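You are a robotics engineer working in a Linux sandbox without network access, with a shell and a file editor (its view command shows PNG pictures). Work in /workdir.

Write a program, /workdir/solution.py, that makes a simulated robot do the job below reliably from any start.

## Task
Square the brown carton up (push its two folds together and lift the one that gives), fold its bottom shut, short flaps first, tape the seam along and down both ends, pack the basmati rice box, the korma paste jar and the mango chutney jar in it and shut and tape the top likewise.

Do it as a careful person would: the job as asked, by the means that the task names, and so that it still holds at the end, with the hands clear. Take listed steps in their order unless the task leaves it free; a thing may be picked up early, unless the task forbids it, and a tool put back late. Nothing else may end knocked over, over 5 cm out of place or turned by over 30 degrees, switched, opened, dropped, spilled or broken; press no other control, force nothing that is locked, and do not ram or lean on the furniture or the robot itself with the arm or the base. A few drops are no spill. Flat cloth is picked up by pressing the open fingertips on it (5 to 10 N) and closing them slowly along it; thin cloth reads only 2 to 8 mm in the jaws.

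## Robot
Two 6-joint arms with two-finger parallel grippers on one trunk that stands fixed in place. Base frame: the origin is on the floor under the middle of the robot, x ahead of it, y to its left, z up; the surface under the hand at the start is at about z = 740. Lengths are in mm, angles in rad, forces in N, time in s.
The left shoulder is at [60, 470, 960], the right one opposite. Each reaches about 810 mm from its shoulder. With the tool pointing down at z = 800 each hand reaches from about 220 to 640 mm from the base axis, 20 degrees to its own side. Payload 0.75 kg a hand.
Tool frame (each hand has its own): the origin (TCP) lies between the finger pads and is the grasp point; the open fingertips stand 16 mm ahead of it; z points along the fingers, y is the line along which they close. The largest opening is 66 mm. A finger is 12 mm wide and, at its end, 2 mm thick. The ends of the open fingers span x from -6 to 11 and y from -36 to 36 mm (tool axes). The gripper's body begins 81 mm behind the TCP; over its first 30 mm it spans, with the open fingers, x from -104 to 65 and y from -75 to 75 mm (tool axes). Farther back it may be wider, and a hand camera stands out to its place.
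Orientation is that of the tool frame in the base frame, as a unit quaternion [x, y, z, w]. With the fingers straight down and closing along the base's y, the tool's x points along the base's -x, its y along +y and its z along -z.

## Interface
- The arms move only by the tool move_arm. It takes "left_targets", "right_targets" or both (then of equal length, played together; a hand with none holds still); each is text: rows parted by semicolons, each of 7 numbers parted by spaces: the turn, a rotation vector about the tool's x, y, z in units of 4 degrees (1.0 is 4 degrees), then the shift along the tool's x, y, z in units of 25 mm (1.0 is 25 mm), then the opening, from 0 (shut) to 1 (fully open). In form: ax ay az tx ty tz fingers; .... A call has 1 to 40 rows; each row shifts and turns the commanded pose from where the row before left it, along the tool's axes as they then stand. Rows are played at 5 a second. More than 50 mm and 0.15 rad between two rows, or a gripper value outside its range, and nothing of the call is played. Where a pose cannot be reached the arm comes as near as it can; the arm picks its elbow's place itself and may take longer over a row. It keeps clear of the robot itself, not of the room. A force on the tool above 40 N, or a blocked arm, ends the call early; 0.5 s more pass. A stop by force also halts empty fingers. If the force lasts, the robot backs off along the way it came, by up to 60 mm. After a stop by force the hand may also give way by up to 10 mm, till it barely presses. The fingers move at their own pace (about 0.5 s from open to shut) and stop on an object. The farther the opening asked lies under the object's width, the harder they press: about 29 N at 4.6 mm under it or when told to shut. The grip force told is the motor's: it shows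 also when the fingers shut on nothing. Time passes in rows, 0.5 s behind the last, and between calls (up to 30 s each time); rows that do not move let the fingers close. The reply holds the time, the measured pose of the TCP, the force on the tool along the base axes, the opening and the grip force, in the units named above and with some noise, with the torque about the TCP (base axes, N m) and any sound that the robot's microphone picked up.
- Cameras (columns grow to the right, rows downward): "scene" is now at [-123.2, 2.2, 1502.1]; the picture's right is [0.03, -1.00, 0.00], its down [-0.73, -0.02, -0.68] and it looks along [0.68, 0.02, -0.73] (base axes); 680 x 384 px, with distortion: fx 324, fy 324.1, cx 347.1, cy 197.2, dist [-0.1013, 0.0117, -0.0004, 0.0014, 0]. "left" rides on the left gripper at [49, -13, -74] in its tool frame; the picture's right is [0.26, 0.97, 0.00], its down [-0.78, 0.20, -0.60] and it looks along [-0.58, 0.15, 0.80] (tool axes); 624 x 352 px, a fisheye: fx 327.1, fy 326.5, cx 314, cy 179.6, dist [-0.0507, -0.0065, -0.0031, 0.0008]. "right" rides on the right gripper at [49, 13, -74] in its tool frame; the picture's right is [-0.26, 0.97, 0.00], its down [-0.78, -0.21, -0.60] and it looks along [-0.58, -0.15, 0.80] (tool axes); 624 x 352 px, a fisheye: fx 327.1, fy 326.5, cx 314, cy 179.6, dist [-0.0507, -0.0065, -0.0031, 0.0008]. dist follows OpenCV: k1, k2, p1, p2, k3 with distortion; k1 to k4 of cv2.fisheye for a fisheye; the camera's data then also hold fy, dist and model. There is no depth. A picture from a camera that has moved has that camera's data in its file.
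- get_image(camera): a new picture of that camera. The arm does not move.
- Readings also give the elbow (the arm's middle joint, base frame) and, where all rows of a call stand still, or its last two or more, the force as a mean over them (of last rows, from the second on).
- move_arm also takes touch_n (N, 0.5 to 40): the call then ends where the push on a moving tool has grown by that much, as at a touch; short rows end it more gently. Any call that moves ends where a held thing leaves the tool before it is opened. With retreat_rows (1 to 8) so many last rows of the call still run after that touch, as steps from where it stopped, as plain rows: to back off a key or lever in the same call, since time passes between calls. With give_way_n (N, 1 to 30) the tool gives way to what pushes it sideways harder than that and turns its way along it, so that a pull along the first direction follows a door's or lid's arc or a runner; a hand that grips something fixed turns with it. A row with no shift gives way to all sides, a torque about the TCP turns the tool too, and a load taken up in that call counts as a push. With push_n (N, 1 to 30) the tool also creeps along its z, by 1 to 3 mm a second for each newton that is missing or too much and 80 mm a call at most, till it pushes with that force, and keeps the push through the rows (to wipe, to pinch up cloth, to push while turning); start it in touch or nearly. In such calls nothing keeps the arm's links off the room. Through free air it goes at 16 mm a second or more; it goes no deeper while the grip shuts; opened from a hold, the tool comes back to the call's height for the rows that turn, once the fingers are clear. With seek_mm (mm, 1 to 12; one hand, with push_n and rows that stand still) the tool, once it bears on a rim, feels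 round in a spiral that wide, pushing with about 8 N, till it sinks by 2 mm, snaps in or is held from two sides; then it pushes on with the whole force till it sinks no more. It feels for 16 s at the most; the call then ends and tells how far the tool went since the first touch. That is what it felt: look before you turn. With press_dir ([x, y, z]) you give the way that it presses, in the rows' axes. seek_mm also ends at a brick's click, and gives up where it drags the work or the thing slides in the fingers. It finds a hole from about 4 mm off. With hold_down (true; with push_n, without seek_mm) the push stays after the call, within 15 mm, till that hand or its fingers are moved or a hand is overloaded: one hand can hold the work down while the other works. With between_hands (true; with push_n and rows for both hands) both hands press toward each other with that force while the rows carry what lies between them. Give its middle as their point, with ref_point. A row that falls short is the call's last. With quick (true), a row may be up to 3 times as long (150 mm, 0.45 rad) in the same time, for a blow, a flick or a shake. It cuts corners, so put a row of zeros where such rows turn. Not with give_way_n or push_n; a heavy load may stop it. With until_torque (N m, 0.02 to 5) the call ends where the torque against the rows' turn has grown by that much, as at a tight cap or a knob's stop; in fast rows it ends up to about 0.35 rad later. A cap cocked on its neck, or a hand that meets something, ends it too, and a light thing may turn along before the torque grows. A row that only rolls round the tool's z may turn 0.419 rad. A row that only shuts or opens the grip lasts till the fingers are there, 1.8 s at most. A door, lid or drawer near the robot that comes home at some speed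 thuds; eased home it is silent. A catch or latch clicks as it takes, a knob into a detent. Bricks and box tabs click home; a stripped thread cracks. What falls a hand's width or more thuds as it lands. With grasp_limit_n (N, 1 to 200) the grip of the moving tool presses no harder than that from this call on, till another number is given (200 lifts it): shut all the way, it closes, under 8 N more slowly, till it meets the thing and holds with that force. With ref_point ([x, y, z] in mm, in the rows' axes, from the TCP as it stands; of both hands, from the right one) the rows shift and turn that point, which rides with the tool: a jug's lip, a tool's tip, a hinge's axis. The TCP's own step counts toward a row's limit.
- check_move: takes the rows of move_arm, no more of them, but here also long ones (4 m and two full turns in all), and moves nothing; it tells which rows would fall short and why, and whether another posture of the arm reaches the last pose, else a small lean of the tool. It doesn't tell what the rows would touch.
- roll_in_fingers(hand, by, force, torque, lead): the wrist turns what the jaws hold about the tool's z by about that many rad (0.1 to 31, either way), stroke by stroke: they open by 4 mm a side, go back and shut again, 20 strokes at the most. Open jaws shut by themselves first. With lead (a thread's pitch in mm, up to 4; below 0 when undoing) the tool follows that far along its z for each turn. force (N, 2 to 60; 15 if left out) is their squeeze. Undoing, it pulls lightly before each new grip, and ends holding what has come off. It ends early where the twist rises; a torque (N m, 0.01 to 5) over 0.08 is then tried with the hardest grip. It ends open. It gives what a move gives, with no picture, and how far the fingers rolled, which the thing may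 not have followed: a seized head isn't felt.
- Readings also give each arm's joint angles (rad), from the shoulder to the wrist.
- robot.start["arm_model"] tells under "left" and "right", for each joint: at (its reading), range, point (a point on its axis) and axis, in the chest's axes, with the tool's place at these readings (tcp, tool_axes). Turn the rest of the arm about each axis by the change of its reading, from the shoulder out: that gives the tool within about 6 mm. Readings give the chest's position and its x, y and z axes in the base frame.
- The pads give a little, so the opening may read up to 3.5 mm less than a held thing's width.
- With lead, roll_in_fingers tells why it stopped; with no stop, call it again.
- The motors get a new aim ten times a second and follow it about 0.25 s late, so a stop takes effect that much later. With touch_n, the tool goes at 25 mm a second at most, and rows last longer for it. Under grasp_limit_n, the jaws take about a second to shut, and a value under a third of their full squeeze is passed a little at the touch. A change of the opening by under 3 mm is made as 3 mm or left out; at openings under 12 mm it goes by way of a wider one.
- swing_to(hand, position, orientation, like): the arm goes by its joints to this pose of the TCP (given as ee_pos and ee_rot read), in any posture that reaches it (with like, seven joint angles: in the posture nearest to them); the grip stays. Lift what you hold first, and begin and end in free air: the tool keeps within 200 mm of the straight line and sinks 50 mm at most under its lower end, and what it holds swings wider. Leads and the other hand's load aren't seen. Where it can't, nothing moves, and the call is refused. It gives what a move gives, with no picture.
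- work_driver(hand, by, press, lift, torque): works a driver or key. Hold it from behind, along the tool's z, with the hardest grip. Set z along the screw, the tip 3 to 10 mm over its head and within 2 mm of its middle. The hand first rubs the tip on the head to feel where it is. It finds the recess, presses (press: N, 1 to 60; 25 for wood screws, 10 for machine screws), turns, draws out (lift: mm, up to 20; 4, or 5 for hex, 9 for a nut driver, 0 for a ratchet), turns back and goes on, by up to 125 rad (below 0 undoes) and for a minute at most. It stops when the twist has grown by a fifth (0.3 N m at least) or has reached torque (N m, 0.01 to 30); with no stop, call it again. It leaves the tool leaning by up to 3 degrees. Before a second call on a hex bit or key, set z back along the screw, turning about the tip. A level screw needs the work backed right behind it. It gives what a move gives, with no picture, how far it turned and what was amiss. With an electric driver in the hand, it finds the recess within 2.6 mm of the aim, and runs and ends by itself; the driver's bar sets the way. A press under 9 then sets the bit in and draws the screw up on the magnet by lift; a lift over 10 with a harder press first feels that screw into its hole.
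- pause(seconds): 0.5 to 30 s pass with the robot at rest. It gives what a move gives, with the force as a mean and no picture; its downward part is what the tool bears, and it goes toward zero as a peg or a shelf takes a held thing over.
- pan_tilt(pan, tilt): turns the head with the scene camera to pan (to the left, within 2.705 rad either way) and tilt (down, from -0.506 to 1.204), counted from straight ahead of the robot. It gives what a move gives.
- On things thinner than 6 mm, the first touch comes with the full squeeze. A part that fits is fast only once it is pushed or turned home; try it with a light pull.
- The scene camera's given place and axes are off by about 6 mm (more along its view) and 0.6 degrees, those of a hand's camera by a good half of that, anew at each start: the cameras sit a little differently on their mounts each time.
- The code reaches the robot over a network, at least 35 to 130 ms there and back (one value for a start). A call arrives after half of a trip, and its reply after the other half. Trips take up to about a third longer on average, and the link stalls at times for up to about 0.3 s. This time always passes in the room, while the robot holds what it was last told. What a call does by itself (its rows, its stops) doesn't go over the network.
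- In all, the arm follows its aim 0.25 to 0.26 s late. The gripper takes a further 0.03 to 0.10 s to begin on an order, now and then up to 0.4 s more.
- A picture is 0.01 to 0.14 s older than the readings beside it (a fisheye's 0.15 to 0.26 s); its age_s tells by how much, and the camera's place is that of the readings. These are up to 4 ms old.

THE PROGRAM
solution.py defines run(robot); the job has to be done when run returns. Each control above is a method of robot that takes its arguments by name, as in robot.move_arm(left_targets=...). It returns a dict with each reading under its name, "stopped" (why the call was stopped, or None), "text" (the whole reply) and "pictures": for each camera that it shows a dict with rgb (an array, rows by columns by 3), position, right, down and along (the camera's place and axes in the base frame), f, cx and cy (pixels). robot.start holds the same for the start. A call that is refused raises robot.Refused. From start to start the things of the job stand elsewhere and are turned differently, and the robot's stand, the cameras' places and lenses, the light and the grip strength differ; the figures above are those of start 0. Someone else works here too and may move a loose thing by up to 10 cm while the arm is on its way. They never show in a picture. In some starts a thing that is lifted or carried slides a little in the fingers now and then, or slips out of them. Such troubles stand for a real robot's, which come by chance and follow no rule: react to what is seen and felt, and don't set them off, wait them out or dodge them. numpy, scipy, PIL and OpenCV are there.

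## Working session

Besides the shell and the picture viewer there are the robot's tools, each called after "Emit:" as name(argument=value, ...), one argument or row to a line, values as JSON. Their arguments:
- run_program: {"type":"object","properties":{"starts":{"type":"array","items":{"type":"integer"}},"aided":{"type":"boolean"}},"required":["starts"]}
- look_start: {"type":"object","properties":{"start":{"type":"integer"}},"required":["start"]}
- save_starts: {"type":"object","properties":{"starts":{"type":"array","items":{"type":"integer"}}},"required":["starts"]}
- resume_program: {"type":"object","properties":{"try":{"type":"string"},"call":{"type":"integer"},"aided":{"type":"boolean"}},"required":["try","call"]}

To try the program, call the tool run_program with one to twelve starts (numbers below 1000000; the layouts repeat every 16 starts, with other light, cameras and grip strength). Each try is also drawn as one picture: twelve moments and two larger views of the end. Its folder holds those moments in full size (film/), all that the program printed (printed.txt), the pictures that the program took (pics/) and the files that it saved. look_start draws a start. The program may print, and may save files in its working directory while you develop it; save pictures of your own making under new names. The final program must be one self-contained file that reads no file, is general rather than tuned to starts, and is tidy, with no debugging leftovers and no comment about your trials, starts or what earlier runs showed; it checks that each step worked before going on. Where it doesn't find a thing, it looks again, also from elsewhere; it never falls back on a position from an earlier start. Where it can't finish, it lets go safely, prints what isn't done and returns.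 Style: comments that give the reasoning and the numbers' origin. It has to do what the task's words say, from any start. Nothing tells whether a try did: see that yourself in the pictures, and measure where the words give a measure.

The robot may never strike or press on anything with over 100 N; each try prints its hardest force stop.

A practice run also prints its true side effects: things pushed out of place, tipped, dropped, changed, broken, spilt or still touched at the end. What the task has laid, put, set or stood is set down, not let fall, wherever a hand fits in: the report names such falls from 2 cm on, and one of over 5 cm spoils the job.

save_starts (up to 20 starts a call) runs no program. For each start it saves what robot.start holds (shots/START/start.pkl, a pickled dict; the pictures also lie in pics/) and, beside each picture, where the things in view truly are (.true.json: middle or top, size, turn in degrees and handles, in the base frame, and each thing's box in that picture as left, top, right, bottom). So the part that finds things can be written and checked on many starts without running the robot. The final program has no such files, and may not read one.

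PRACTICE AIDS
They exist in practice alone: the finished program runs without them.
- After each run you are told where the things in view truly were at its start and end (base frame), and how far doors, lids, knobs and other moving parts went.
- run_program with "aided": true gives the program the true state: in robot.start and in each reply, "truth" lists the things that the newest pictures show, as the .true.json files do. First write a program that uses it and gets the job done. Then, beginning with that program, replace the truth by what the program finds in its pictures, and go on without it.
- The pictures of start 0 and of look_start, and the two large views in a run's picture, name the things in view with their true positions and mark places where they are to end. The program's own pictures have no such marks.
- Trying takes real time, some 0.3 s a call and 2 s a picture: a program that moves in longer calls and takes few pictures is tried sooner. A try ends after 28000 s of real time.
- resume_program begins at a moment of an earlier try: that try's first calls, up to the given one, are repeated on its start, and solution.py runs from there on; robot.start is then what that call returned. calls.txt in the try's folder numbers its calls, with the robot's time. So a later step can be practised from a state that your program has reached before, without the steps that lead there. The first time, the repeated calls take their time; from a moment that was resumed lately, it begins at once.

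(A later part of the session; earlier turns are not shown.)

```bash
cd /workdir && cat src/c_model.py src/d_camera.py src/d_fit.py
```

```text
# ------------------------------------------------------------------------------------------------
# The things of the job, as measured
# ------------------------------------------------------------------------------------------------

HALF_LONG, HALF_SHORT, CARD = 110, 75, 3.5     # half the carton's inside, and the card's thickness
HALF_WALL, FLAP = 51, 76
SHORT_DROP = 4                                 # the short flaps hinge one card's thickness under the long ones
LYING, BOTTOM_UP, ON_SIDE, UPRIGHT = "lying", "bottom up", "on its side", "upright"
# Height of the upper long flaps' hinges: on its open top flaps, and on its shut bottom.
HINGE = {BOTTOM_UP: TABLE + 177, UPRIGHT: TABLE + 105}


class Carton(namedtuple("Carton", "stance frame shear flaps")):
    """Shear is the angle at the left fold: 2 when flat, 90 when square.

    Flaps are the bottom's left, right, front and back, then the top's: 0 in line with the wall,
    90 shut. The frame is at the middle of the lowest wall when lying, else at the carton's middle.
    """


Good = namedtuple("Good", "p yaw")
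RICE, KORMA, MANGO = "rice box", "korma jar", "mango jar"
GOODS = (RICE, KORMA, MANGO)
RICE_HALF, JAR_RADIUS, GOOD_HEIGHT = (52.5, 23), 27, 69



def discs(name, middle, yaw):
    """Middles of the jar-sized discs that cover a thing: the rice box counts as three in a row."""
    return [middle + along * heading(yaw) for along in ((-32, 0, 32) if name == RICE else (0,))]


# The tape gun lies on its side; in its frame, w runs from the handle toward the roller.
HANDLE_U, HANDLE_W, HANDLE_TOP = -17, (-156, -30), TABLE + 44

# ------------------------------------------------------------------------------------------------
# Pictures
# ------------------------------------------------------------------------------------------------

class View:
    """A picture with its camera's geometry. mend is a small turn of the camera, found by calibration."""

    def __init__(self, picture, mend=np.eye(3)):
        self.rgb = np.float32(picture["rgb"])
        self.eye = vec(*picture["position"])
        a, _, b = np.linalg.svd(np.column_stack([picture["right"], picture["down"], picture["along"]]))
        self.axes = a @ b @ mend
        self.focal, self.middle = vec(picture["f"], picture["fy"]), vec(picture["cx"], picture["cy"])
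        self.dist, self.fisheye = vec(*picture["dist"]), picture["model"] == "fisheye"

    def pixels(self, points):
        x, y, z = np.moveaxis((points - self.eye) @ self.axes, -1, 0)
        k = self.dist
        if self.fisheye:
            r = np.hypot(x, y) + 1e-9
            t = np.arctan2(r, z)
            scale = t * np.polyval([*k[::-1], 1], t * t) / r
            return np.stack([x * scale, y * scale], -1) * self.focal + self.middle
        x, y = x / z, y / z
        r2 = x * x + y * y
        scale = 1 + r2 * (k[0] + r2 * (k[1] + r2 * k[4]))
        return np.stack([x * scale + 2 * k[2] * x * y + k[3] * (r2 + 2 * x * x),
                         y * scale + k[2] * (r2 + 2 * y * y) + 2 * k[3] * x * y], -1) * self.focal + self.middle

    def rays(self, pixels):
        matrix = np.vstack([np.column_stack([np.diag(self.focal), self.middle]), Z])
        undistort = cv2.fisheye.undistortPoints if self.fisheye else cv2.undistortPoints
        flat = undistort(np.asarray(pixels, float).reshape(-1, 1, 2), matrix, self.dist).reshape(np.shape(pixels))
        return np.concatenate([flat, np.ones_like(flat[..., :1])], -1) @ self.axes.T

    def on_level(self, pixels, z):
        """Where the pixels' rays meet the level z."""
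        rays = self.rays(pixels)
        return self.eye + rays * (z - self.eye[2]) / rays[..., 2:]

    def sample(self, image, points):
        """An image of the picture's size, read off where the points appear; 0 outside it."""
        return read_off(image, self.pixels(points))


def read_off(image, pixels):
    flat = np.float32(pixels).reshape(-1, 2)
    rows = np.pad(flat, ((0, -len(flat) % 1024), (0, 0))).reshape(-1, 1024, 2)
    values = cv2.remap(np.float32(image), rows, None, cv2.INTER_LINEAR).reshape(-1, *image.shape[2:])
    return values[:len(flat)].reshape(*pixels.shape[:-1], *image.shape[2:])


def handle_in(view, gun):
    """The gun's frame from its red handle, seen from close above; None if it isn't there."""
    w, u = np.mgrid[-150:20, -70:40]
    rgb = view.sample(view.rgb, gun.c + u[..., None] * gun.u + w[..., None] * gun.w + HANDLE_TOP * Z)
    red = (rgb[..., 0] > 1.75 * rgb[..., 1]) & (rgb[..., 0] > 40) & (rgb[..., 1] < 2.2 * rgb[..., 2] + 8)
    labels, count = ndimage.label(ndimage.binary_closing(ndimage.binary_opening(red), np.ones((7, 7))))
    if not count:
        return None
    handle = ndimage.binary_fill_holes(labels == np.bincount(labels.ravel())[1:].argmax() + 1)
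    runs, count = ndimage.label([row.any() and 17 < np.ptp(u[0, row]) < 32 for row in handle])
    rows = np.flatnonzero(runs == np.bincount(runs, runs > 0).argmax())
    if not count or len(rows) < 50:
        return None
    slope, offset = np.polyfit(w[rows, 0], [(u[i, handle[i]].min() + u[i, handle[i]].max()) / 2 for i in rows], 1)
    front = w[rows, 0].max() + 2
    end = Frame(gun.at(offset + slope * front, front, 0), gun.psi + np.degrees(np.arctan(slope)))
    return Frame(end.at(-HANDLE_U, -HANDLE_W[1], 0), end.psi)


def fingertip_in(view, empty, pose):
    """The pixel of a shut hand's fingertips, and where the readings put it; None if it can't be made out.

    The fingers are a dark wedge that the picture without hands doesn't have.
    """
    tip = pose.p + TIP * pose.axes[:, 2]
    ahead = unit(view.pixels(tip) - view.pixels(pose.p))
    expected = max(view.pixels(tip + np.outer((-6, 6), pose.axes[:, 0])), key=ahead.dot)
    offsets = np.stack(np.meshgrid(*[np.arange(-22, 22, 0.5)] * 2), -1)
    now, before = (read_off(v.rgb, expected + offsets).max(-1) for v in (view, empty))
    dark = ndimage.binary_opening((now < 0.55 * before) & (now < 0.45 * np.percentile(before, 80)), np.ones((2, 2)))
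    labels, count = ndimage.label(dark)
    if not count:
        return None
    wedge = offsets[labels == np.bincount(labels.ravel())[1:].argmax() + 1]
    end = wedge[wedge @ ahead > (wedge @ ahead).max() - 0.7].mean(0)
    return (expected + end, expected) if len(wedge) > 600 and norm(end) < 15 else None


def camera_mend(view, pairs):
    """The small turn of the camera that brings expected pixels onto the seen ones.

    The hands are truly about 2 pixels from their readings; the camera's axes are off by about 0.6 degrees.
    """
    seen, expected = (view.rays(np.array(pixels)) @ view.axes for pixels in zip(*pairs))

    def misses(spin):
        turned = expected @ Rotation.from_rotvec(spin).as_matrix()
        return np.concatenate([((turned / turned[:, 2:] - seen)[:, :2] * view.focal).ravel() / 2,
                               np.degrees(spin) / (0.7, 0.7, 0.35)])

    return Rotation.from_rotvec(optimize.least_squares(misses, np.zeros(3), loss="soft_l1").x).as_matrix()


def blurred(image, sigma):
    return cv2.GaussianBlur(np.float32(image), (0, 0), sigma)


class Edges:
    """A picture's edges as a field of doubled angles, which tells an edge's direction but not its sign or strength."""

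    def __init__(self, view):
        self.view = view
        red, green, blue = np.moveaxis(np.log(blurred(view.rgb, 0.7) + 10), -1, 0)
        # Card differs from pine more in hue than in brightness, so hue counts more.
        channels = np.dstack([(red + green + blue) / 3, 2 * (red - green), 1.5 * (green - blue)])
        dx, dy = (cv2.Sobel(channels, cv2.CV_32F, *order, scale=1 / 8) for order in ((1, 0), (0, 1)))
        field = np.dstack([(dx * dx - dy * dy).sum(-1), (2 * dx * dy).sum(-1)])
        field /= (dx * dx + dy * dy).sum(-1, keepdims=True) + 0.025 ** 2
        # The robot is dark and grey, and what it hides neither speaks for a fit nor against it.
        robot = ndimage.binary_opening((red - blue < 0.4) & (red < np.percentile(red, 80) - 0.6), np.ones((3, 3)))
        free = np.float32(~ndimage.binary_dilation(robot, iterations=2))[..., None]
        field = (field - blurred(field, 8)) * free
        self.fine, self.coarse = (np.dstack([blurred(field, sigma) * gain, free]) for sigma, gain in ((0.6, 1), (2, 1.8)))

    def support(self, points, tangents, field):
        """For each point of an outline, how well the picture shows an edge there: about 0.5 if so, -0.12 if not."""
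        pixels = self.view.pixels(points)
        x, y = np.moveaxis(self.view.pixels(points + tangents) - pixels, -1, 0)
        a, b, free = np.moveaxis(read_off(field, pixels), -1, 0)
        return (a * (y * y - x * x) - b * 2 * x * y) / (x * x + y * y + 1e-3) - 0.12 * free


def panels(carton):
    """Corners of the four walls and the eight flaps, in the carton's frame as (u, w, z). Each starts with its hinge."""
    to_back, to_top, height = {LYING: (Z, Y, CARD + HALF_SHORT * sin(carton.shear)),
                               BOTTOM_UP: (Y, -Z, FLAP + HALF_WALL), ON_SIDE: (-Z, -Y, HALF_SHORT + CARD),
                               UPRIGHT: (-Y, Z, HALF_WALL + CARD / 2)}[carton.stance]
    across = to_back * sin(carton.shear) - X * cos(carton.shear)
    to_left = X * sin(carton.shear) + to_back * cos(carton.shear)
    middle = (TABLE + height) * Z - (carton.stance == LYING) * HALF_SHORT * cos(carton.shear) * X
    sides = [(s * HALF_LONG * X, s * to_left, HALF_SHORT * across, HALF_WALL - SHORT_DROP) for s in (1, -1)]
    sides += [(s * HALF_SHORT * across, s * to_back, HALF_LONG * X, HALF_WALL) for s in (-1, 1)]

    def panel(start, half, length):
        return [start - half, start + half, start + half + length, start - half + length]

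    walls = [panel(middle + at + CARD * out - HALF_WALL * to_top, half + CARD * unit(half) * sin(carton.shear),
                   2 * HALF_WALL * to_top) for at, out, half, _ in sides]
    flaps = [panel(middle + at + CARD * (1 - abs(sin(angle)) / 2) * out + end * hinge * to_top, half,
                   FLAP * (end * to_top * cos(angle) - out * sin(angle)))
             for (at, out, half, hinge), end, angle in zip(sides * 2, [-1] * 4 + [1] * 4, carton.flaps)]
    return np.array(walls + flaps)


def outline(carton, eye, step=12):
    """Points on the carton's edges that the eye sees, with tangents, weights and the panel of each, in its frame."""
    quads = panels(carton)
    lines = [(quad[i], quad[(i + 1) % 4], 1, k) for k, quad in enumerate(quads) for i in ((1, 3) if k < 2 else (1, 2, 3) * (k > 3))]
    # A crease that is hardly bent hardly shows.
    lines += [(*quad[:2], np.clip(abs(angle) / 25, 0.1, 1), k + 4) for k, (quad, angle) in enumerate(zip(quads[4:], carton.flaps))]
    rows = []
    for a, b, weight, k in lines:
        count = round(norm(b - a) / step)
        t = (np.arange(count)[:, None] + 0.5) / count
        rows.append(np.hstack([a + t * (b - a), np.tile([*unit(b - a), weight, k], (count, 1))]))
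    rows = np.vstack(rows)
    # Each point plus some way toward the eye, in each panel's own axes.
    own = np.stack([quads[:, 1] - quads[:, 0], quads[:, 3] - quads[:, 0]], 1)
    sizes = np.linalg.norm(own, axis=-1)
    own = own / sizes[..., None]
    own = np.concatenate([own, np.cross(own[:, :1], own[:, 1:])], 1)
    start = np.einsum("kij,nkj->nki", own, rows[:, None, :3] - quads[:, 0])
    sight = carton.frame.local(eye) - rows[:, :3]
    sight = np.einsum("kij,nj->nki", own, sight / np.linalg.norm(sight, axis=1, keepdims=True))
    way = -start[..., 2] / (sight[..., 2] + 1e-9)
    hit = (start + way[..., None] * sight)[..., :2]
    rows = rows[~((way > 4) & (hit > 2).all(-1) & (hit < sizes - 2).all(-1)).any(1)]
    return rows[:, :3], rows[:, 3:6], rows[:, 6], rows[:, 7]


def match(edges, carton, places, field, step=12):
    """How well the carton fits the picture at each of some places, given as rows of x, y and psi."""
    points, tangents, weights, _ = outline(carton, edges.view.eye, step)
    c, s, zero = cos(places[:, 2]), sin(places[:, 2]), np.zeros(len(places))
    axes = np.float32([[-s, c, zero], [c, s, zero], [zero, zero, zero + 1]]).transpose(2, 0, 1)
    origins = np.float32(places * (1, 1, 0))[:, None]
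    return edges.support(np.float32(points) @ axes + origins, np.float32(tangents) @ axes, field) @ weights * step


def around(frame, mm, degrees, counts):
    axes = [np.linspace(-half, half, 2 * count + 1) for half, count in zip((mm, mm, degrees), (counts[0], *counts))]
    return np.stack(np.meshgrid(*axes), -1).reshape(-1, 3) + (*frame.c[:2], frame.psi)


def refined(edges, carton, shears):
    """The best fit near a rough one, by ever finer grids; gives its score, too."""
    for mm, field in ((10, edges.coarse), (5, edges.fine), (2.5, edges.fine), (1.2, edges.fine)):
        options = []
        for shear in {np.clip(carton.shear + mm * k, *shears) for k in (-0.4, -0.2, 0, 0.2, 0.4)}:
            places = around(carton.frame, mm, 0.35 * mm, (2, 2))
            scores = match(edges, carton._replace(shear=shear), places, field)
            options.append((scores.max(), shear, places[scores.argmax()]))
        score, shear, (x, y, psi) = max(options, key=lambda option: option[0])
        carton = carton._replace(frame=Frame((x, y), psi), shear=shear)
    return score, carton


def fit_flaps(edges, carton, which):
    """Turns each of these flaps to where the picture fits best; a flap that doesn't show stays as expected."""
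    place = np.array([[*carton.frame.c[:2], carton.frame.psi]])
    for k in which:
        angles = carton.flaps[k] + np.arange(-180, 181, 5)
        angles = angles[(angles > -95) & (angles < (125 if k % 4 < 2 else 93))]
        options = [carton._replace(flaps=(*carton.flaps[:k], angle, *carton.flaps[k + 1:])) for angle in angles]
        scores = [match(edges, option, place, edges.fine)[0] for option in options]
        carton = options[np.argmax(scores - np.minimum(abs(angles - carton.flaps[k]) / 2, 20))]
    return carton


def search(edges, guess, mm, degrees, shears):
    """The best fit within so many mm and degrees of the guess, its shear within a range; gives its score, too."""
    places = around(guess.frame, mm, degrees, (int(np.ceil(mm / 9)), int(np.ceil(degrees / 4))))
    found = []
    for shear in np.linspace(*shears, 1 + int(np.ptp(shears) / 5)):
        scores = match(edges, guess._replace(shear=shear), places, edges.coarse, 20)
        found += [(scores[i], shear, places[i]) for i in np.argsort(-scores)[:20]]
    starts = []
    for _, shear, (x, y, psi) in sorted(found, key=lambda option: -option[0]):
        frame = Frame((x, y), psi)
        if len(starts) < 4 and not any(frame.near(other.frame, 15, 6) and abs(shear - other.shear) < 8 for other in starts):
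            starts.append(guess._replace(frame=frame, shear=shear))
    return max((refined(edges, start, shears) for start in starts), key=lambda option: option[0])
```

```bash
cd /workdir && sed -n 1,360p src/e_job.py
```

```text
# ------------------------------------------------------------------------------------------------
# The job
# ------------------------------------------------------------------------------------------------

# Where the carton is worked on. Only near this place and turn do both hands reach all its flaps
# and the tape gun both its end walls.
WORK = Frame((342, -52), 58)
LYING_AT = Frame((415, -85), 0)
STANDING_AT = Frame((352, -50), 0)
# What the carton and the left fingers sweep: while it lies, and while it is turned over.
SWEPT = ([LYING_AT.at(u, w, 0) for u in (-300, 135) for w in (-127, 127)] + [LYING_AT.at(240, 0, 0)]
         + [WORK.at(u, w, 0) for u in (-120, 120) for w in (-90, 170)])

GUN_LEAN = 45
ROLLER = turn(Y, -GUN_LEAN) @ vec(192, 30, 0)


def both(make):
    return {hand: make(hand, SIDE[hand]) for hand in HANDS}


def on_flap(hand, frame, outward, half, hinge, angle, radius, lean, camera, gap=6, aside=0):
    """Fingertips gap mm outside a flap that stands at an angle, radius mm from its hinge."""
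    tip = (frame.c + outward * (half - radius * sin(angle) + gap * cos(angle))
           + Z * (hinge + radius * cos(angle) + gap * sin(angle)) + aside)
    return fingers_at(hand, tip, outward, lean, camera)


def on_short_flap(hand, frame, stance, angle, radius, lean, push=0, camera=-135, **more):
    """Only turned by 45 degrees does the gripper fit between the long flaps."""
    outward = SIDE[hand] * frame.u
    pose = on_flap(hand, frame, outward, HALF_LONG, HINGE[stance] - SHORT_DROP, angle, radius, lean, camera, **more)
    return pose.shifted(overreach(hand, pose.p, -push * outward))


def on_long_flap(hand, frame, stance, angle, radius=60, gap=6, up=0):
    s = SIDE[hand]
    tip = frame.at(s * 18, s * (HALF_SHORT - radius * sin(angle) + gap * cos(angle)),
                   HINGE[stance] + radius * cos(angle) + gap * sin(angle) + up)
    return fingers_at(hand, tip, s * unit(frame.u + 0.8 * frame.w), 30, 180)


def pinching(frame, point, pitch, swung=0):
    """Jaws that close on a flap whose hinge runs along u, the fingers pitched down from w."""
    fingers = frame.w * cos(pitch) - Z * sin(pitch)
    return Pose(point, tool_axes(fingers, np.cross(frame.u, fingers)) @ turn(Y, swung))


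class Job:
    def __init__(self, robot):
        self.arms = Arms(robot)
        self.eyes = Eyes(self.arms)
        self.carton = None
        self.goods = {}
        self.packed = []
        self.gun_rest = None
        self.roller = ROLLER

    def look(self, **expected):
        self.carton = self.eyes.carton(self.carton._replace(**expected))
        return self.carton.frame

    def begin(self):
        for hand in HANDS:
            self.arms.put_at(hand, HOME[hand])
        self.eyes.calibrate()
        self.carton = self.eyes.flat_carton()

    # --- goods ---------------------------------------------------------------------------------

    @staticmethod
    def grip_on(name, good):
        p = vec(good.p[0], good.p[1], TABLE + 57)
        if name == RICE:
            pose = either_way("left", Pose(p, tool_axes(-Z, heading(good.yaw + 90))), 0)
        else:
            pose = Pose(p, tool_axes(-Z, np.cross(Z, p - SHOULDER["left"])))
        return pose

    def pick(self, name):
        arms = self.arms
        for _ in range(4):
            good = self.goods[name]
            upright = self.grip_on(name, good)
            grip = within_reach("left", upright)
            hover = grip.shifted(48 * Z)
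            arms.swing({"left": within_reach("left", grip.shifted(190 * Z)).gripping(1)})
            arms.glide({"left": hover}, step=20, rest=1)
            arms.settle({"left": hover.p})
            seen = self.eyes.good_under_hand(name, good)
            self.goods[name] = seen
            if norm(seen.p - good.p) < 15:
                break
            arms.glide({"left": within_reach("left", grip.shifted(190 * Z))})
        else:
            raise Setback(f"the {name} does not stay put")
        arms.shift({"left": level(seen.p - good.p) + Z * (grip.p[2] - arms.measured("left").p[2])}, step=8, rest=1)
        arms.settle({"left": grip.p + level(seen.p - good.p)}, weights=(1, 1, 1))
        arms.grip({"left": 0})
        if not 36 < arms.width("left") < 58:
            raise Setback(f"the {name} is not in the jaws")
        return upright.axes.T @ grip.axes, arms.measured("left").p[2] - TABLE

    def put(self, name, pose, height, over):
        arms = self.arms
        arms.glide({"left": arms.raised("left", over)}, step=15)
        arms.swing({"left": within_reach("left", pose.shifted(Z * (over - pose.p[2])))}, step=25, spin=6)
        pose, hover = (within_reach("left", pose.shifted(Z * up), limit=FULL_STRETCH - 8) for up in (height, height + 75))
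        arms.glide({"left": hover}, step=12, rest=1)
        arms.settle({"left": hover.p})
        arms.glide({"left": pose._replace(p=arms.aim["left"].p - 45 * Z)}, step=8)
        arms.set_down({"left": pose.p[2]})
        arms.grip({"left": (arms.width("left") + 11) / OPENING})
        arms.glide({"left": arms.raised("left", over)}, step=12)

    def off_the_work(self, points):
        """How far each point lies outside what the work sweeps, the flat carton's present place included."""
        corners = SWEPT + [self.carton.frame.at(u, w, 0) for u, w in ((135, -127), (235, 0), (135, 127))]
        hull = cv2.convexHull(np.float32(corners)[:, :2].copy())
        return np.array([-cv2.pointPolygonTest(hull, (p[0], p[1]), True) for p in points])

    def in_the_way(self, name):
        good = self.goods[name]
        return (self.off_the_work(discs(name, good.p, good.yaw)).min() < JAR_RADIUS + 22
                or stretch("left", self.grip_on(name, good)) > STRETCH)

    def parking(self, name, room):
        """The roomiest spot near the work, and outside it, where the hand can take the thing from straight above."""
        x, y = np.mgrid[260:620:8, 100:520:8]
        spots = np.stack([x.ravel(), y.ravel(), 0 * x.ravel()], 1).astype(float)
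        reach = np.linalg.norm(spots - level(SHOULDER["left"]), axis=1)
        spots = spots[(reach > 235) & (reach < 558)]
        best = None
        for yaw in (90, 135, 0) if name == RICE else (0,):
            outside = np.min([self.off_the_work(disc) for disc in discs(name, spots, yaw)], 0) - JAR_RADIUS
            free = np.min([room(disc) for disc in discs(name, spots, yaw)], 0) - JAR_RADIUS
            cost = outside + 10 * np.maximum(0, 30 - free) + 1e4 * ((outside < 36) | (free < 10))
            if best is None or cost.min() < best[0]:
                best = cost.min(), Good(spots[cost.argmin()], yaw)
        if best[0] >= 1e4:
            raise GiveUp(f"there is no room to put the {name} aside")
        return best[1]

    def make_room(self):
        while True:
            self.goods = self.eyes.goods()
            names = [name for name in GOODS if self.in_the_way(name)]
            if not names:
                return
            name = min(names, key=lambda n: norm(self.goods[n].p - SHOULDER["left"]))
            spot = self.parking(name, self.eyes.room(name, self.goods))
            lean, height = self.pick(name)
            # A leaned grip must keep its lean; turn it so that the wrist stays bent, off its singular straight.
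            plain = self.grip_on(name, spot)
            options = [Pose(plain.p, turn(Z, spin) @ plain.axes @ lean)
                       for spin in ((0, 180) if name == RICE else (0, 60, -60, 120, -120))]

            def awkward(pose):
                q = joints_for("left", pose)
                if q is None or (pose.p - 104 * pose.axes[:, 0])[0] < 200:
                    return 1e3
                return abs(q[5]) / 10 + max(0, abs(q[5]) - 160) * 10 + max(0, 25 - q[4]) * 2

            self.put(name, Pose(spot.p + TABLE * Z, min(options, key=awkward).axes), height, TABLE + 165)
            self.arms.put_at("left", HOME["left"])

    def pack(self):
        arms = self.arms
        for name, u, w in ((RICE, 60, 0), (KORMA, -2, -32), (MANGO, -2, 32)):
            frame = self.look()
            self.goods.update(self.eyes.goods())
            lean, height = self.pick(name)
            pose = Pose(frame.at(u, w, TABLE + 2 * CARD), tool_axes(-Z, frame.u * np.sign(w or 1)))
            pose = either_way("left", pose.shifted(height * Z), 0).shifted(-height * Z) if name == RICE else pose
            self.put(name, pose, height, TABLE + 255)
            arms.put_at("left", HOME["left"])
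            self.packed.append(name)

    # --- squaring up ---------------------------------------------------------------------------

    @staticmethod
    def at_folds(frame, shear=0, push=0, gap=0, up=0, jaws=13):
        """Fingertips at the lying carton's folds, pushing them together with so many N.

        Each hand stands on the table with one corner of its fingertips, and is leaned so that the
        opposite corner is as high as the crease: 3.5 mm at the left fold, 8.7 mm at the right one.
        The right jaws are turned by 45 degrees, for a tip's edge would wedge itself into the crease.
        The left hand leans farther as the left wall rises toward it.
        """
        corner = (jaws / 2 + 8) * cos(45) * (frame.u * cos(25) + Z * sin(25))
        fold = {"left": frame.at(112 + gap, 0, TABLE + 1 + up),
                "right": frame.at(-110 - 152 * cos(shear) - gap, 0, TABLE + 152 * sin(shear) + up)
                + 2 * corner[2] * Z - corner}
        line = unit(fold["left"] - fold["right"])
        hold = {"left": (frame.u, np.interp(shear, (55, 85), (37, 47)), 90), "right": (-frame.u, 25, -45, jaws / OPENING)}
        share = {"left": -0.65, "right": 1}
        return lambda hand: fingers_at(
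            hand, fold[hand] + overreach(hand, fold[hand], share[hand] * push * line), *hold[hand])

    def land_at_folds(self, frame, hands, **hold):
        """Feels for the table beside the folds; gives what to add to each hand's poses to be level with it."""
        arms = self.arms
        hover, beside = (self.at_folds(frame, gap=15, up=up, **hold) for up in (30, 0))
        arms.come({h: hover(h) for h in hands}, TABLE + 160)
        arms.settle({h: hover(h).p for h in hands})
        if not self.look().near(frame, 10, 4):
            raise Setback("the carton has been moved")
        arms.set_down({h: beside(h).p[2] + 2 for h in hands})
        return {h: Z * (arms.measured(h).p[2] - beside(h).p[2]) for h in hands}

    def through(self, offsets, *ways, **options):
        self.arms.glide({h: [way(h).shifted(offset) for way in ways] for h, offset in offsets.items()}, **options)

    def drag(self, frame, place, spots):
        """Slides the flat carton by fingertips pressed on it, at so many mm along it for each hand."""
        arms = self.arms

        def on_top(frame, up):
            tips = {h: frame.at(u, 0, TABLE + 11 + up) for h, u in spots.items()}
            return {h: fingers_at(h, tip, unit(level(SHOULDER[h] - tip)), 8, -90 * SIDE[h], grip=0.5)
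                    for h, tip in tips.items()}

        hover = on_top(frame, 25)
        arms.come(hover, TABLE + 160)
        arms.settle({h: pose.p for h, pose in hover.items()})
        arms.set_down({h: pose.p[2] for h, pose in on_top(frame, 0).items()})
        sunk = {h: Z * (arms.aim[h].p[2] - pose.p[2]) for h, pose in on_top(frame, 0).items()}
        # The arms trail their aim by some 12 mm under this drag.
        beyond = Frame(place.c + (place.c - frame.c) * 12 / max(12, norm(place.c - frame.c)), place.psi)
        stages = [Frame(frame.c + (beyond.c - frame.c) * t, frame.psi + (beyond.psi - frame.psi) * t)
                  for t in np.linspace(0, 1, 5)] + [place]
        arms.glide({h: [on_top(stage, 0)[h].shifted(sunk[h]) for stage in stages] for h in spots},
                   step=5, spin=2, rest=1, push_n=3)
        arms.leave(list(spots), TABLE + 160)

    def fetch_all(self):
        """Brings the flat carton to where both hands work well; never to the right, where the tape gun lies."""
        for _ in range(5):
            frame = self.look()
            place = Frame((LYING_AT.c[0], max(LYING_AT.c[1], frame.c[1])), 0)
            if frame.near(place, 22, 7):
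                return
            if norm(level(frame.at(70, 0, 0) - SHOULDER["left"])) < 640:
                spots = {"left": 75, "right": -135}
            else:
                spots, place = {"right": -75}, Frame(place.c, frame.psi)
            self.drag(frame, place, spots)
            self.carton = self.carton._replace(frame=place)
        raise Setback("the flat carton does not slide to its place")

    def span(self):
        left, right = (pose.p + TIP * pose.axes[:, 2] for pose in map(self.arms.measured, HANDS))
        return norm(left - right)

    def close_in(self, frame, hold):
        """The left tip stays on the table, and the right one slides the carton up to it.

        A fingertip pushed along the table can dig in, so its aim never leads by more than 10 N, and rises if it sticks.
        """
        arms = self.arms
        offsets = self.land_at_folds(frame, HANDS, **hold)
        offsets["right"] += 4 * Z
        for _ in range(8):
            before = self.span()
            aim = arms.aim["right"]
            ahead = 22 + frame.u @ (arms.measured("right").p - aim.p)
            height = self.at_folds(frame, **hold)("right").p[2] + offsets["right"][2]
            arms.shift({"right": ahead * frame.u + (height - aim.p[2]) * Z}, step=7, rest=1)
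            if before - self.span() < 4:
                if self.span() < 380 + hold["jaws"] / 2:
                    break
                offsets["right"] += 2 * Z
        for hand in HANDS:
            offsets[hand] += frame.u * (frame.u @ (arms.measured(hand).p - self.at_folds(frame, **hold)(hand).p))
        return offsets

    def break_toggle(self, frame, hold, push):
        """Flat, the walls are a toggle only 3 mm off its dead point, which gives only to a push right at the creases.

        Gives the hands' offsets with the carton held open by 36 degrees, or None if it stays flat.
        """
        offsets = self.close_in(frame, hold)

        def stage(shear, push=0, **more):
            return self.at_folds(frame, shear, push, **hold, **more)

        self.through(offsets, stage(0, 14), step=7, rest=1)
        flat = self.span()
        self.through(offsets, stage(8, push), stage(12, push), step=6, rest=3)
        self.through(offsets, stage(20, 0.85 * push), stage(36, 14), step=6, rest=2)
        # Opened by 30 degrees, the folds are 12 mm nearer to each other.
        if 8 < flat - self.span() < 45:
            return offsets
        self.through(offsets, stage(15, 8), stage(0, 5), stage(0, gap=10, up=15), step=7)
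        self.arms.leave(HANDS, TABLE + 160)

    def open_up(self):
        for jaws, push in ((13, 19), (17.5, 23), (8.5, 23), (13, 26)):
            frame, hold = self.carton.frame, dict(jaws=jaws)
            offsets = self.break_toggle(frame, hold, push)
            if offsets:
                break
            self.look()
        else:
            raise Setback("the flat carton does not open")

        def stage(shear, push=0, **more):
            return self.at_folds(frame, shear, push, **hold, **more)

        self.through(offsets, stage(48, 9), stage(62, 7), stage(76, 6), stage(90, 5), step=8, spin=3, rest=2)
        self.through(offsets, stage(75, 3), stage(58, 1), stage(42), step=12, spin=4)
        self.through(offsets, stage(40, gap=45, up=15), step=12, rest=1)
        self.look(frame=Frame(frame.at(offsets["left"] @ frame.u, 0, 0), frame.psi), shear=35)
        self.arms.leave(HANDS, TABLE + 200)
        self.look()

    def stand_up(self):
        """Takes the carton by the raised bottom flap and stands it on its top flaps.

        Jaws that shut at a slant would press it flat again, so they tilt it about its far edge as they shut.
        """
        arms, frame, shear = self.arms, self.carton.frame, self.carton.shear
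        length, height = 2 * HALF_WALL + FLAP + 50, 6 + 150 * sin(shear)

        def flap(tilt, up=0):
            return frame.at(-150 * cos(shear), HALF_WALL + FLAP - length * cos(tilt) + 0.5 * height * sin(tilt),
                            TABLE + length * sin(tilt) + height * cos(tilt) + up)

        before = pinching(frame, flap(0, 32) - 32 * frame.w, 50).gripping(1)
        arms.swing({"right": before.shifted(110 * Z)})
        arms.glide({"right": before}, step=20)
        arms.glide({"right": pinching(frame, flap(0, 7), 44)}, step=10, spin=3, rest=1)
        for tilt, pitch, opening in ((3, 42, 0.5), (10, 35, 0.3), (17, 28, 0.15), (22, 24, 0)):
            for _ in range(4):
                # The robot takes a flap that lies across the jaws for held, and for lost when it turns with them.
                with suppress(Slip):
                    arms.glide({"right": pinching(frame, flap(tilt, 14), pitch).gripping(opening)},
                               step=8, spin=3, rest=0 if opening else 3)
                    break
        if arms.width("right") < 1.5:
            raise Setback("the bottom flap is not in the jaws")
        stand = STANDING_AT.at(-75 * cos(shear), 75 * sin(shear), HINGE[BOTTOM_UP] + 62)
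        arms.glide({"right": [pinching(frame, flap(22, 75), 45), pinching(frame, flap(22, 105) + 15 * frame.w, 65),
                              pinching(STANDING_AT, stand + 50 * Z, 90)]}, step=15, spin=4, rest=1)
        arms.set_down({"right": stand[2] + 12})
        arms.let_go({"right": 0.45})
        arms.leave(["right"], TABLE + 300)
        self.look(stance=BOTTOM_UP, frame=STANDING_AT)

    def pinch_short_flaps(self, twist):
        """Takes both upper short flaps; gives the hands' poses for any place and shear of the carton."""
        arms, carton = self.arms, self.carton
        height = HINGE[carton.stance] - SHORT_DROP + 68
        # The inner fingers go down the middle of the wedge between a short flap and its long neighbour.
        slope = np.tan(np.radians(min(carton.shear, 45)))
        aside = np.clip(46 / slope - HALF_SHORT, 0, 38)
        opening = np.clip((HALF_SHORT + aside) * slope, 32, 52) / OPENING

        def plain(frame, shear, s):
```

```bash
cd /workdir && sed -n 360,700p src/e_job.py
```

```text
        def plain(frame, shear, s):
            jaws = heading(frame.psi + shear)
            return Pose(frame.at(s * HALF_LONG, 0, height) + aside * s * np.cross(jaws, Z), tool_axes(-Z, jaws))

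        spin = both(lambda h, s: plain(carton.frame, carton.shear, s).axes.T
                    @ either_way(h, plain(carton.frame, carton.shear, s), twist).axes)

        def poses(frame, shear, up=0):
            def pose(h, s):
                p, axes, _ = plain(frame, shear, s)
                return within_reach(h, Pose(p + up * Z, axes @ spin[h]), axes[:, 1])
            return both(pose)

        hover = poses(carton.frame, carton.shear, 45)
        arms.come({h: pose.gripping(opening) for h, pose in hover.items()}, height + 45)
        arms.glide(poses(carton.frame, carton.shear), step=10, rest=1)
        arms.grip({h: 0 for h in HANDS})
        if min(map(arms.width, HANDS)) < 1.5:
            raise Setback("a short flap is not in the jaws")
        return poses

    def steer(self, poses):
        """Brings the pinched carton square to its place. The pads give in twist, so the eyes have the last word."""
        aim, across = WORK, WORK.psi + 90
        for _ in range(4):
            self.arms.glide(poses(aim, across - aim.psi), step=8, spin=3, rest=1)
            frame = self.look(frame=WORK, shear=90)
            if frame.near(WORK, 7, 2) and abs(self.carton.shear - 90.5) < 2.5:
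                break
            aim = Frame(aim.c + WORK.c - frame.c, aim.psi + WORK.psi - frame.psi)
            across += WORK.psi + 90.5 - frame.psi - self.carton.shear

    def square(self):
        """Card springs back, so the corners are bent as far past square as they go."""
        poses = self.pinch_short_flaps(60)
        halfway = Frame((STANDING_AT.c + WORK.c) / 2, WORK.psi / 2)
        ways = [poses(STANDING_AT, 90), poses(STANDING_AT, 146), poses(halfway, 146 - halfway.psi)]
        self.arms.glide({h: [way[h] for way in ways[:2]] for h in HANDS}, step=12, spin=4, rest=2)
        self.arms.glide(ways[2], step=12, spin=4)
        self.steer(poses)

    # --- flaps ---------------------------------------------------------------------------------

    # A fingertip's way round a short flap: the flap's angle, the radius, the hand's lean, the push in N.
    FOLD_IN = ((20, 64, 20, 2), (40, 62, 20, 3), (55, 60, 20, 3))
    FOLD_DOWN = ((75, 59, 20, 1), (95, 58, 20))
    CREASE = ((120, 55, 14), (145, 50, 6), (165, 46, 0, -1), (190, 46, 0, -2))
    BACK_OUT = ((150, 46, 4), (115, 50, 12), (65, 52, 15))

    def fold_short_bottom(self):
        """Let go, the squared carton springs back by some 10 degrees, and then its short flaps jam on the long ones.

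        So the left hand presses it on the table, while the outer one of the right fingers pushes
        the right flap far enough in to keep it square.
        """
        arms, frame, high = self.arms, self.carton.frame, HINGE[BOTTOM_UP] + 120
        aside = frame.local(arms.aim["right"].p)[1]

        def way(hand, *stages, **more):
            return [on_short_flap(hand, frame, BOTTOM_UP, *stage, **more) for stage in stages]

        def by_outer_finger(*stages):
            poses = []
            for jaws, *stage in stages:
                pose, = way("right", stage, gap=3, aside=np.interp(stage[0], (40, 95), (aside, 0)) * frame.w)
                inward = pose.axes[:, 1] * np.sign(pose.axes[:, 1] @ frame.u)
                poses.append(pose.shifted(jaws / 2 * inward).gripping(jaws / OPENING))
            return poses

        arms.shift({"left": Z * (arms.measured("left").p[2] - 6 - arms.aim["left"].p[2])
                    + overreach("left", arms.aim["left"].p, -3 * frame.u),
                    "right": overreach("right", arms.aim["right"].p, 3 * frame.u)}, step=6, rest=1)
        arms.glide({"right": by_outer_finger((14, 8, 54, 2, 3, -90), (30, 20, 56, 8, 3, -100), (45, 40, 57, 15, 3, -115),
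                                             (45, 53, 56, 20, 3))}, step=7, spin=4, rest=1)
        arms.let_go({"left": 0.6})
        arms.glide({"left": arms.raised("left", high)}, step=14)
        # Once it is let go, the right flap's spring pushes the light carton some 25 mm toward the left hand.
        arms.come({"left": way("left", (0, 64, 20), gap=48)[0]}, high)
        arms.glide({"left": way("left", *self.FOLD_IN)}, step=7, rest=1)
        arms.glide({"left": way("left", *self.FOLD_DOWN, (100, 57, 20)),
                    "right": by_outer_finger((45, 77, 57, 20, 1), (30, 95, 57, 20), (0, 100, 57, 20))}, step=7, spin=4, rest=2)
        arms.glide({h: way(h, *self.CREASE) for h in HANDS}, step=7, spin=4, rest=3)
        arms.glide({h: way(h, *self.BACK_OUT) for h in HANDS}, step=8, spin=4)
        arms.leave(HANDS, high)
        self.look(flaps=(85, 85, 0, 0, 0, 0, 0, 0))

    def fold_long_bottom(self):
        self.slide_home()
        arms, frame = self.arms, self.carton.frame
        arms.come(both(lambda h, s: on_long_flap(h, frame, BOTTOM_UP, 0, gap=30)), HINGE[BOTTOM_UP] + 115)
        arms.glide(both(lambda h, s: [on_long_flap(h, frame, BOTTOM_UP, a) for a in (0, 20, 40, 60, 75, 90, 100)]),
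                   step=7, rest=5)
        arms.glide(both(lambda h, s: on_long_flap(h, frame, BOTTOM_UP, 50, up=30)), step=10)
        arms.leave(HANDS, HINGE[BOTTOM_UP] + 105)
        self.look(flaps=(90, 90, 50, 50, 0, 0, 0, 0))

    def splay(self):
        arms = self.arms
        for pair, half, drop, most, lean, camera, flaps in (
                ("u", HALF_LONG, SHORT_DROP, 78, 14, -135, (-32, -32, 0, 0)),
                ("w", HALF_SHORT, 0, 90, 18, 135, (-32, -32, -28, -28))):
            frame = self.carton.frame

            def way(*stages):
                return both(lambda h, s: [on_flap(h, frame, s * getattr(frame, pair), half, HINGE[UPRIGHT] - drop,
                                                  -angle, 54, lean, camera, gap=-gap) for angle, gap in stages])

            arms.come({h: poses[0] for h, poses in way((0, 16)).items()}, HINGE[UPRIGHT] + 120)
            arms.glide(way(*[(angle, 5) for angle in np.linspace(15, most, 5)]), step=7, rest=3)
            arms.glide(way((most - 25, 12), (40, 12), (15, 12)), step=10)
            arms.leave(HANDS, HINGE[UPRIGHT] + 120)
            self.look(flaps=(90, 90, 90, 90, *flaps))

    def fold_top(self):
        arms, frame = self.arms, self.look()
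        high = HINGE[UPRIGHT] + 120

        def short(hand, *stages, **more):
            aside = 22 * frame.w if hand == "left" else 0
            return [on_short_flap(hand, frame, UPRIGHT, *stage, aside=aside, **more) for stage in stages]

        arms.come({h: short(h, (-60, 83, 20), gap=0)[0] for h in HANDS}, high)
        arms.glide({h: short(h, (-25, 64, 20), (-5, 64, 20), *self.FOLD_IN, *self.FOLD_DOWN) for h in HANDS}, step=7, spin=4)
        arms.glide({"left": short("left", *[(112, 52, 12)] * 4), "right": short("right", *self.CREASE)},
                   step=7, spin=4, rest=3)
        arms.glide({"right": short("right", *self.BACK_OUT)}, step=8, spin=4)
        for hand in ("right", "left"):
            arms.leave([hand], high)
            arms.come({hand: on_long_flap(hand, frame, UPRIGHT, -62, 86, gap=0)}, high)
            arms.glide({hand: [on_long_flap(hand, frame, UPRIGHT, a) for a in (-22, -5, 20, 45, 70, 90, 102)]},
                       step=7, rest=3)
        arms.glide(both(lambda h, s: on_long_flap(h, frame, UPRIGHT, 50, up=30)), step=10)
        arms.leave(HANDS, high)
        self.look(flaps=(90, 90, 90, 90, 90, 90, 50, 50))

    # --- tape ----------------------------------------------------------------------------------

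    def take_gun(self):
        arms = self.arms
        gun = self.eyes.gun()

        def grip_on(gun):
            return Pose(gun.at(HANDLE_U, -47, TABLE + 28), turn(Z, gun.psi + 180) @ DOWN @ turn(Y, GUN_LEAN), 0.9)

        arms.swing({"right": grip_on(gun).shifted(200 * Z)})
        arms.glide({"right": grip_on(gun).shifted(60 * Z)}, step=20, rest=1)
        grip = grip_on(self.eyes.gun_under_hand(gun))
        arms.glide({"right": grip.shifted(45 * Z)}, step=8, rest=1)
        arms.settle({"right": grip.p})
        arms.shift({"right": -45 * Z}, step=10, rest=1)
        arms.grip({"right": 0})
        if not 17 < arms.width("right") < 27:
            raise Setback("the tape gun's handle is not in the jaws")
        self.gun_rest = arms.measured("right")._replace(axes=grip.axes)
        self.roller = ROLLER
        arms.shift({"right": 200 * Z}, step=12)

    def put_gun_back(self):
        arms, rest = self.arms, self.gun_rest
        arms.swing({"right": rest.shifted(200 * Z)}, step=25, spin=6)
        arms.glide({"right": rest.shifted(30 * Z)}, step=12, rest=1)
        arms.settle({"right": rest.p})
        arms.set_down({"right": rest.p[2]})
        arms.grip({"right": 0.8})
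        self.gun_rest = None
        arms.shift({"right": 150 * Z}, step=15)
        arms.put_at("right", HOME["right"])

    def gun_pose(self, frame, u, w, z, tilt):
        nose = -Z * cos(tilt) + frame.u * sin(tilt)
        axes = tool_axes(frame.w, np.cross(frame.w, nose)) @ turn(Y, GUN_LEAN)
        return Pose(frame.at(u, w, z) - axes @ self.roller, axes)

    def roller_at(self, frame):
        pose = self.arms.measured("right")
        return frame.local(pose.p + pose.axes @ self.roller)

    def roll(self, frame, u=0, w=0, z=0, tilt=0, push=None, step=5, rest=0):
        """Shifts the roller and tilts the gun about it; with push (a force), pressing all the way."""
        aim = self.arms.aim["right"]
        axes = turn(frame.w, tilt) @ aim.axes
        goal = Pose(aim.p + (aim.axes - axes) @ self.roller + u * frame.u + w * frame.w + z * Z, axes)
        options = {} if push is None else dict(push_n=norm(push), press_dir=(aim.axes.T @ unit(push)).tolist())
        self.arms.glide({"right": goal}, step=step, spin=3, rest=rest, **options)
        if push is not None:
            self.arms.aim["right"] = self.arms.aim["right"]._replace(p=self.arms.measured("right").p + 8 * unit(push))

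    def place_roller(self, frame, u, z):
        for _ in range(2):
            self.roller = self.eyes.roller(self.roller)
            miss = vec(u, 0, z) - self.roller_at(frame)
            if norm(miss) < 3:
                break
            self.roll(frame, *miss, step=8, rest=1)

    def press_on(self, tip, outward, lean):
        arms = self.arms
        hover = fingers_at("left", tip, outward, lean, 0, grip=1)
        arms.glide({"left": hover}, step=12, spin=5, rest=1)
        arms.settle({"left": hover.p})

    def tape(self):
        self.slide_home()
        arms, frame = self.arms, self.carton.frame
        top = HINGE[self.carton.stance] + 2
        shut = (90,) * 8 if self.carton.stance == UPRIGHT else (90, 90, 90, 90, 0, 0, 0, 0)

        seam = fingers_at("left", frame.at(72, 0, top + 75), frame.u, 30, 0, grip=1)
        arms.come({"left": seam}, top + 100)
        arms.settle({"left": seam.p})
        arms.shift({"left": -82 * Z}, step=8, rest=1)
        arms.grip({"left": 0.66})
        frame = self.look(flaps=shut)

        self.take_gun()
        arms.swing({"right": self.gun_pose(frame, -175, -40, top + 20, 22)}, step=25, spin=6)
        arms.glide({"right": self.gun_pose(frame, -170, 0, top - 10, 25)}, step=12, rest=1)
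        self.place_roller(frame, -165, top - 10)
        self.place_roller(frame, -150, top - 52)
        self.roll(frame, u=-88 - self.roller_at(frame)[0], rest=1)
        for _ in range(6):
            u, w, z = self.roller_at(frame)
            if z > top + 8:
                break
            self.roll(frame, w=-0.5 * w, z=min(30, top + 14 - z), step=4)
        self.roll(frame, tilt=-15)
        self.roll(frame, z=-10, push=-4 * Z, step=3)

        def along(*stops):
            for stop in stops:
                u, w, _ = self.roller_at(frame)
                self.roll(frame, u=stop - u, w=-0.7 * w, push=-3.5 * Z, step=6)

        along(-104, -45, 15)
        arms.shift({"left": 45 * Z}, step=12)
        self.press_on(frame.at(45, 52, top + 35), frame.w, 45)
        arms.shift({"left": -42 * Z}, step=8, rest=1)
        frame = self.look()
        self.roller = self.eyes.roller(self.roller)
        along(65, 112)

        self.roll(frame, z=25, rest=1)
        self.roll(frame, u=15, tilt=-35)
        self.roll(frame, tilt=-32, rest=1)
        self.place_roller(frame, 140, top - 7)
        self.roll(frame, u=-12, push=-6 * frame.u, step=3, rest=3)
        for _ in range(4):
            self.roll(frame, z=-15, push=-6 * frame.u, step=3)
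        self.roll(frame, u=30, rest=1)
        arms.heard = ""
        for _ in range(4):
            aim = arms.aim["right"]
            arms.glide({"right": Pose(aim.p + 25 * Z, turn(frame.w, 10) @ aim.axes)}, spin=3, rest=1)
        arms.put_at("right", arms.measured("right"))
        arms.glide({"right": [self.gun_pose(frame, 170, 0, top + 70, -10), self.gun_pose(frame, 60, -150, top + 80, 0)]},
                   step=18)
        arms.leave(["left"], top + 100)
        self.put_gun_back()
        self.look()
        self.eyes.tape_on(self.carton)

    # --- turning over --------------------------------------------------------------------------

    def take_by_the_ends(self, w, z):
        """Squeezes the end walls between two fingertips, 17 mm of overreach giving about 10 N.

        Gives a function that moves the fingertips through stages of frame, w, z and gap from the walls.
        """
        arms, frame = self.arms, self.carton.frame

        def poses(frame, w, z, gap=-17):
            return both(lambda h, s: fingers_at(h, frame.at(s * (HALF_LONG + CARD + gap), w, z),
                                                frame.u if s > 0 else -unit(frame.u + 0.5 * frame.w),
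                                                35, -90 if s > 0 else 180))

        hover = poses(frame, w, z, 22)
        arms.come(hover, HINGE[self.carton.stance] + 100)
        arms.settle({h: pose.p for h, pose in hover.items()}, weights=(1, 1, 1), within=7)
        offset = {h: arms.aim[h].p - hover[h].p for h in HANDS}

        def through(*stages, **options):
            ways = [poses(*stage) for stage in stages]
            arms.glide({h: [way[h].shifted(offset[h]) for way in ways] for h in HANDS}, **options)

        through((frame, w, z), step=5, rest=2)
        return through

    def slide_home(self):
        """Slides the carton back to its place when the work has pushed it off."""
        for _ in range(3):
            frame = self.carton.frame
            if frame.near(WORK, 14, 4):
                return
            z = HINGE[self.carton.stance] - 22
            through = self.take_by_the_ends(0, z)
            through((WORK, 4, z), step=6, spin=2, rest=1)
            through((WORK, 4, z, 25), step=7)
            self.arms.leave(HANDS, HINGE[self.carton.stance] + 100)
            self.look(frame=WORK)

    def tip_over(self):
        frame, (w, z) = self.carton.frame, TIP_AT
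        through = self.take_by_the_ends(w, z)
        through(*[(frame, w + dw, z + dz) for dw, dz in ((2, 15), (7, 30), (20, 50), (45, 72), (75, 85))], step=5, rest=2)
        through((WORK, 10, TABLE + 105 - w), (WORK, 10, TABLE + 78 - w), step=7, spin=2, rest=1)
        through((WORK, 10, TABLE + 80 - w, 25), step=8)
        self.arms.leave(HANDS, TABLE + 230)
        self.look(stance=ON_SIDE, frame=Frame(WORK.at(0, 35, 0), WORK.psi))

    def set_upright(self):
        arms, frame = self.arms, self.carton.frame

        def pose(frame, w, z, pitch):
            p, axes, _ = pinching(frame, frame.at(0, w, z), pitch, -22)
            return within_reach("right", Pose(p, axes @ turn(Z, 180)), axes[:, 1])

        before = pose(frame, -HALF_WALL - 105, 912, 40).gripping(1)
        arms.swing({"right": pose(frame, -HALF_WALL - 110, 1000, 45).gripping(1)})
        arms.glide({"right": before}, step=20, rest=1)
        arms.settle({"right": before.p}, weights=(1, 1, 1))
        arms.shift({"right": 48 * frame.w - 12 * Z}, step=10, rest=1)
        arms.grip({"right": 0})
        if arms.width("right") < 1.5:
            raise Setback("the top flap is not in the jaws")
        arms.glide({"right": [pose(frame, -HALF_WALL - 50, 950, 58), pose(frame, -HALF_WALL - 15, 1005, 80),
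                              pose(WORK, -45, 1015, 88)]}, step=10, spin=4, rest=2)
        arms.glide({"right": [pose(WORK, w, z, pitch) for w, z, pitch in
                              ((-35, 980, 88), (16, 960, 88), (55, 930, 85), (77, 903, 82))]}, step=8, rest=1)
        arms.let_go({"right": 0.6})
        arms.leave(["right"], TABLE + 220)
        self.look(stance=UPRIGHT, frame=WORK)

    STEPS = ("begin", "make_room", "fetch_all", "open_up", "stand_up", "square", "fold_short_bottom", "fold_long_bottom", "tape",
             "tip_over", "set_upright", "slide_home", "splay", "pack", "fold_top", "tape")


TIP_AT = (-60, 853)
```

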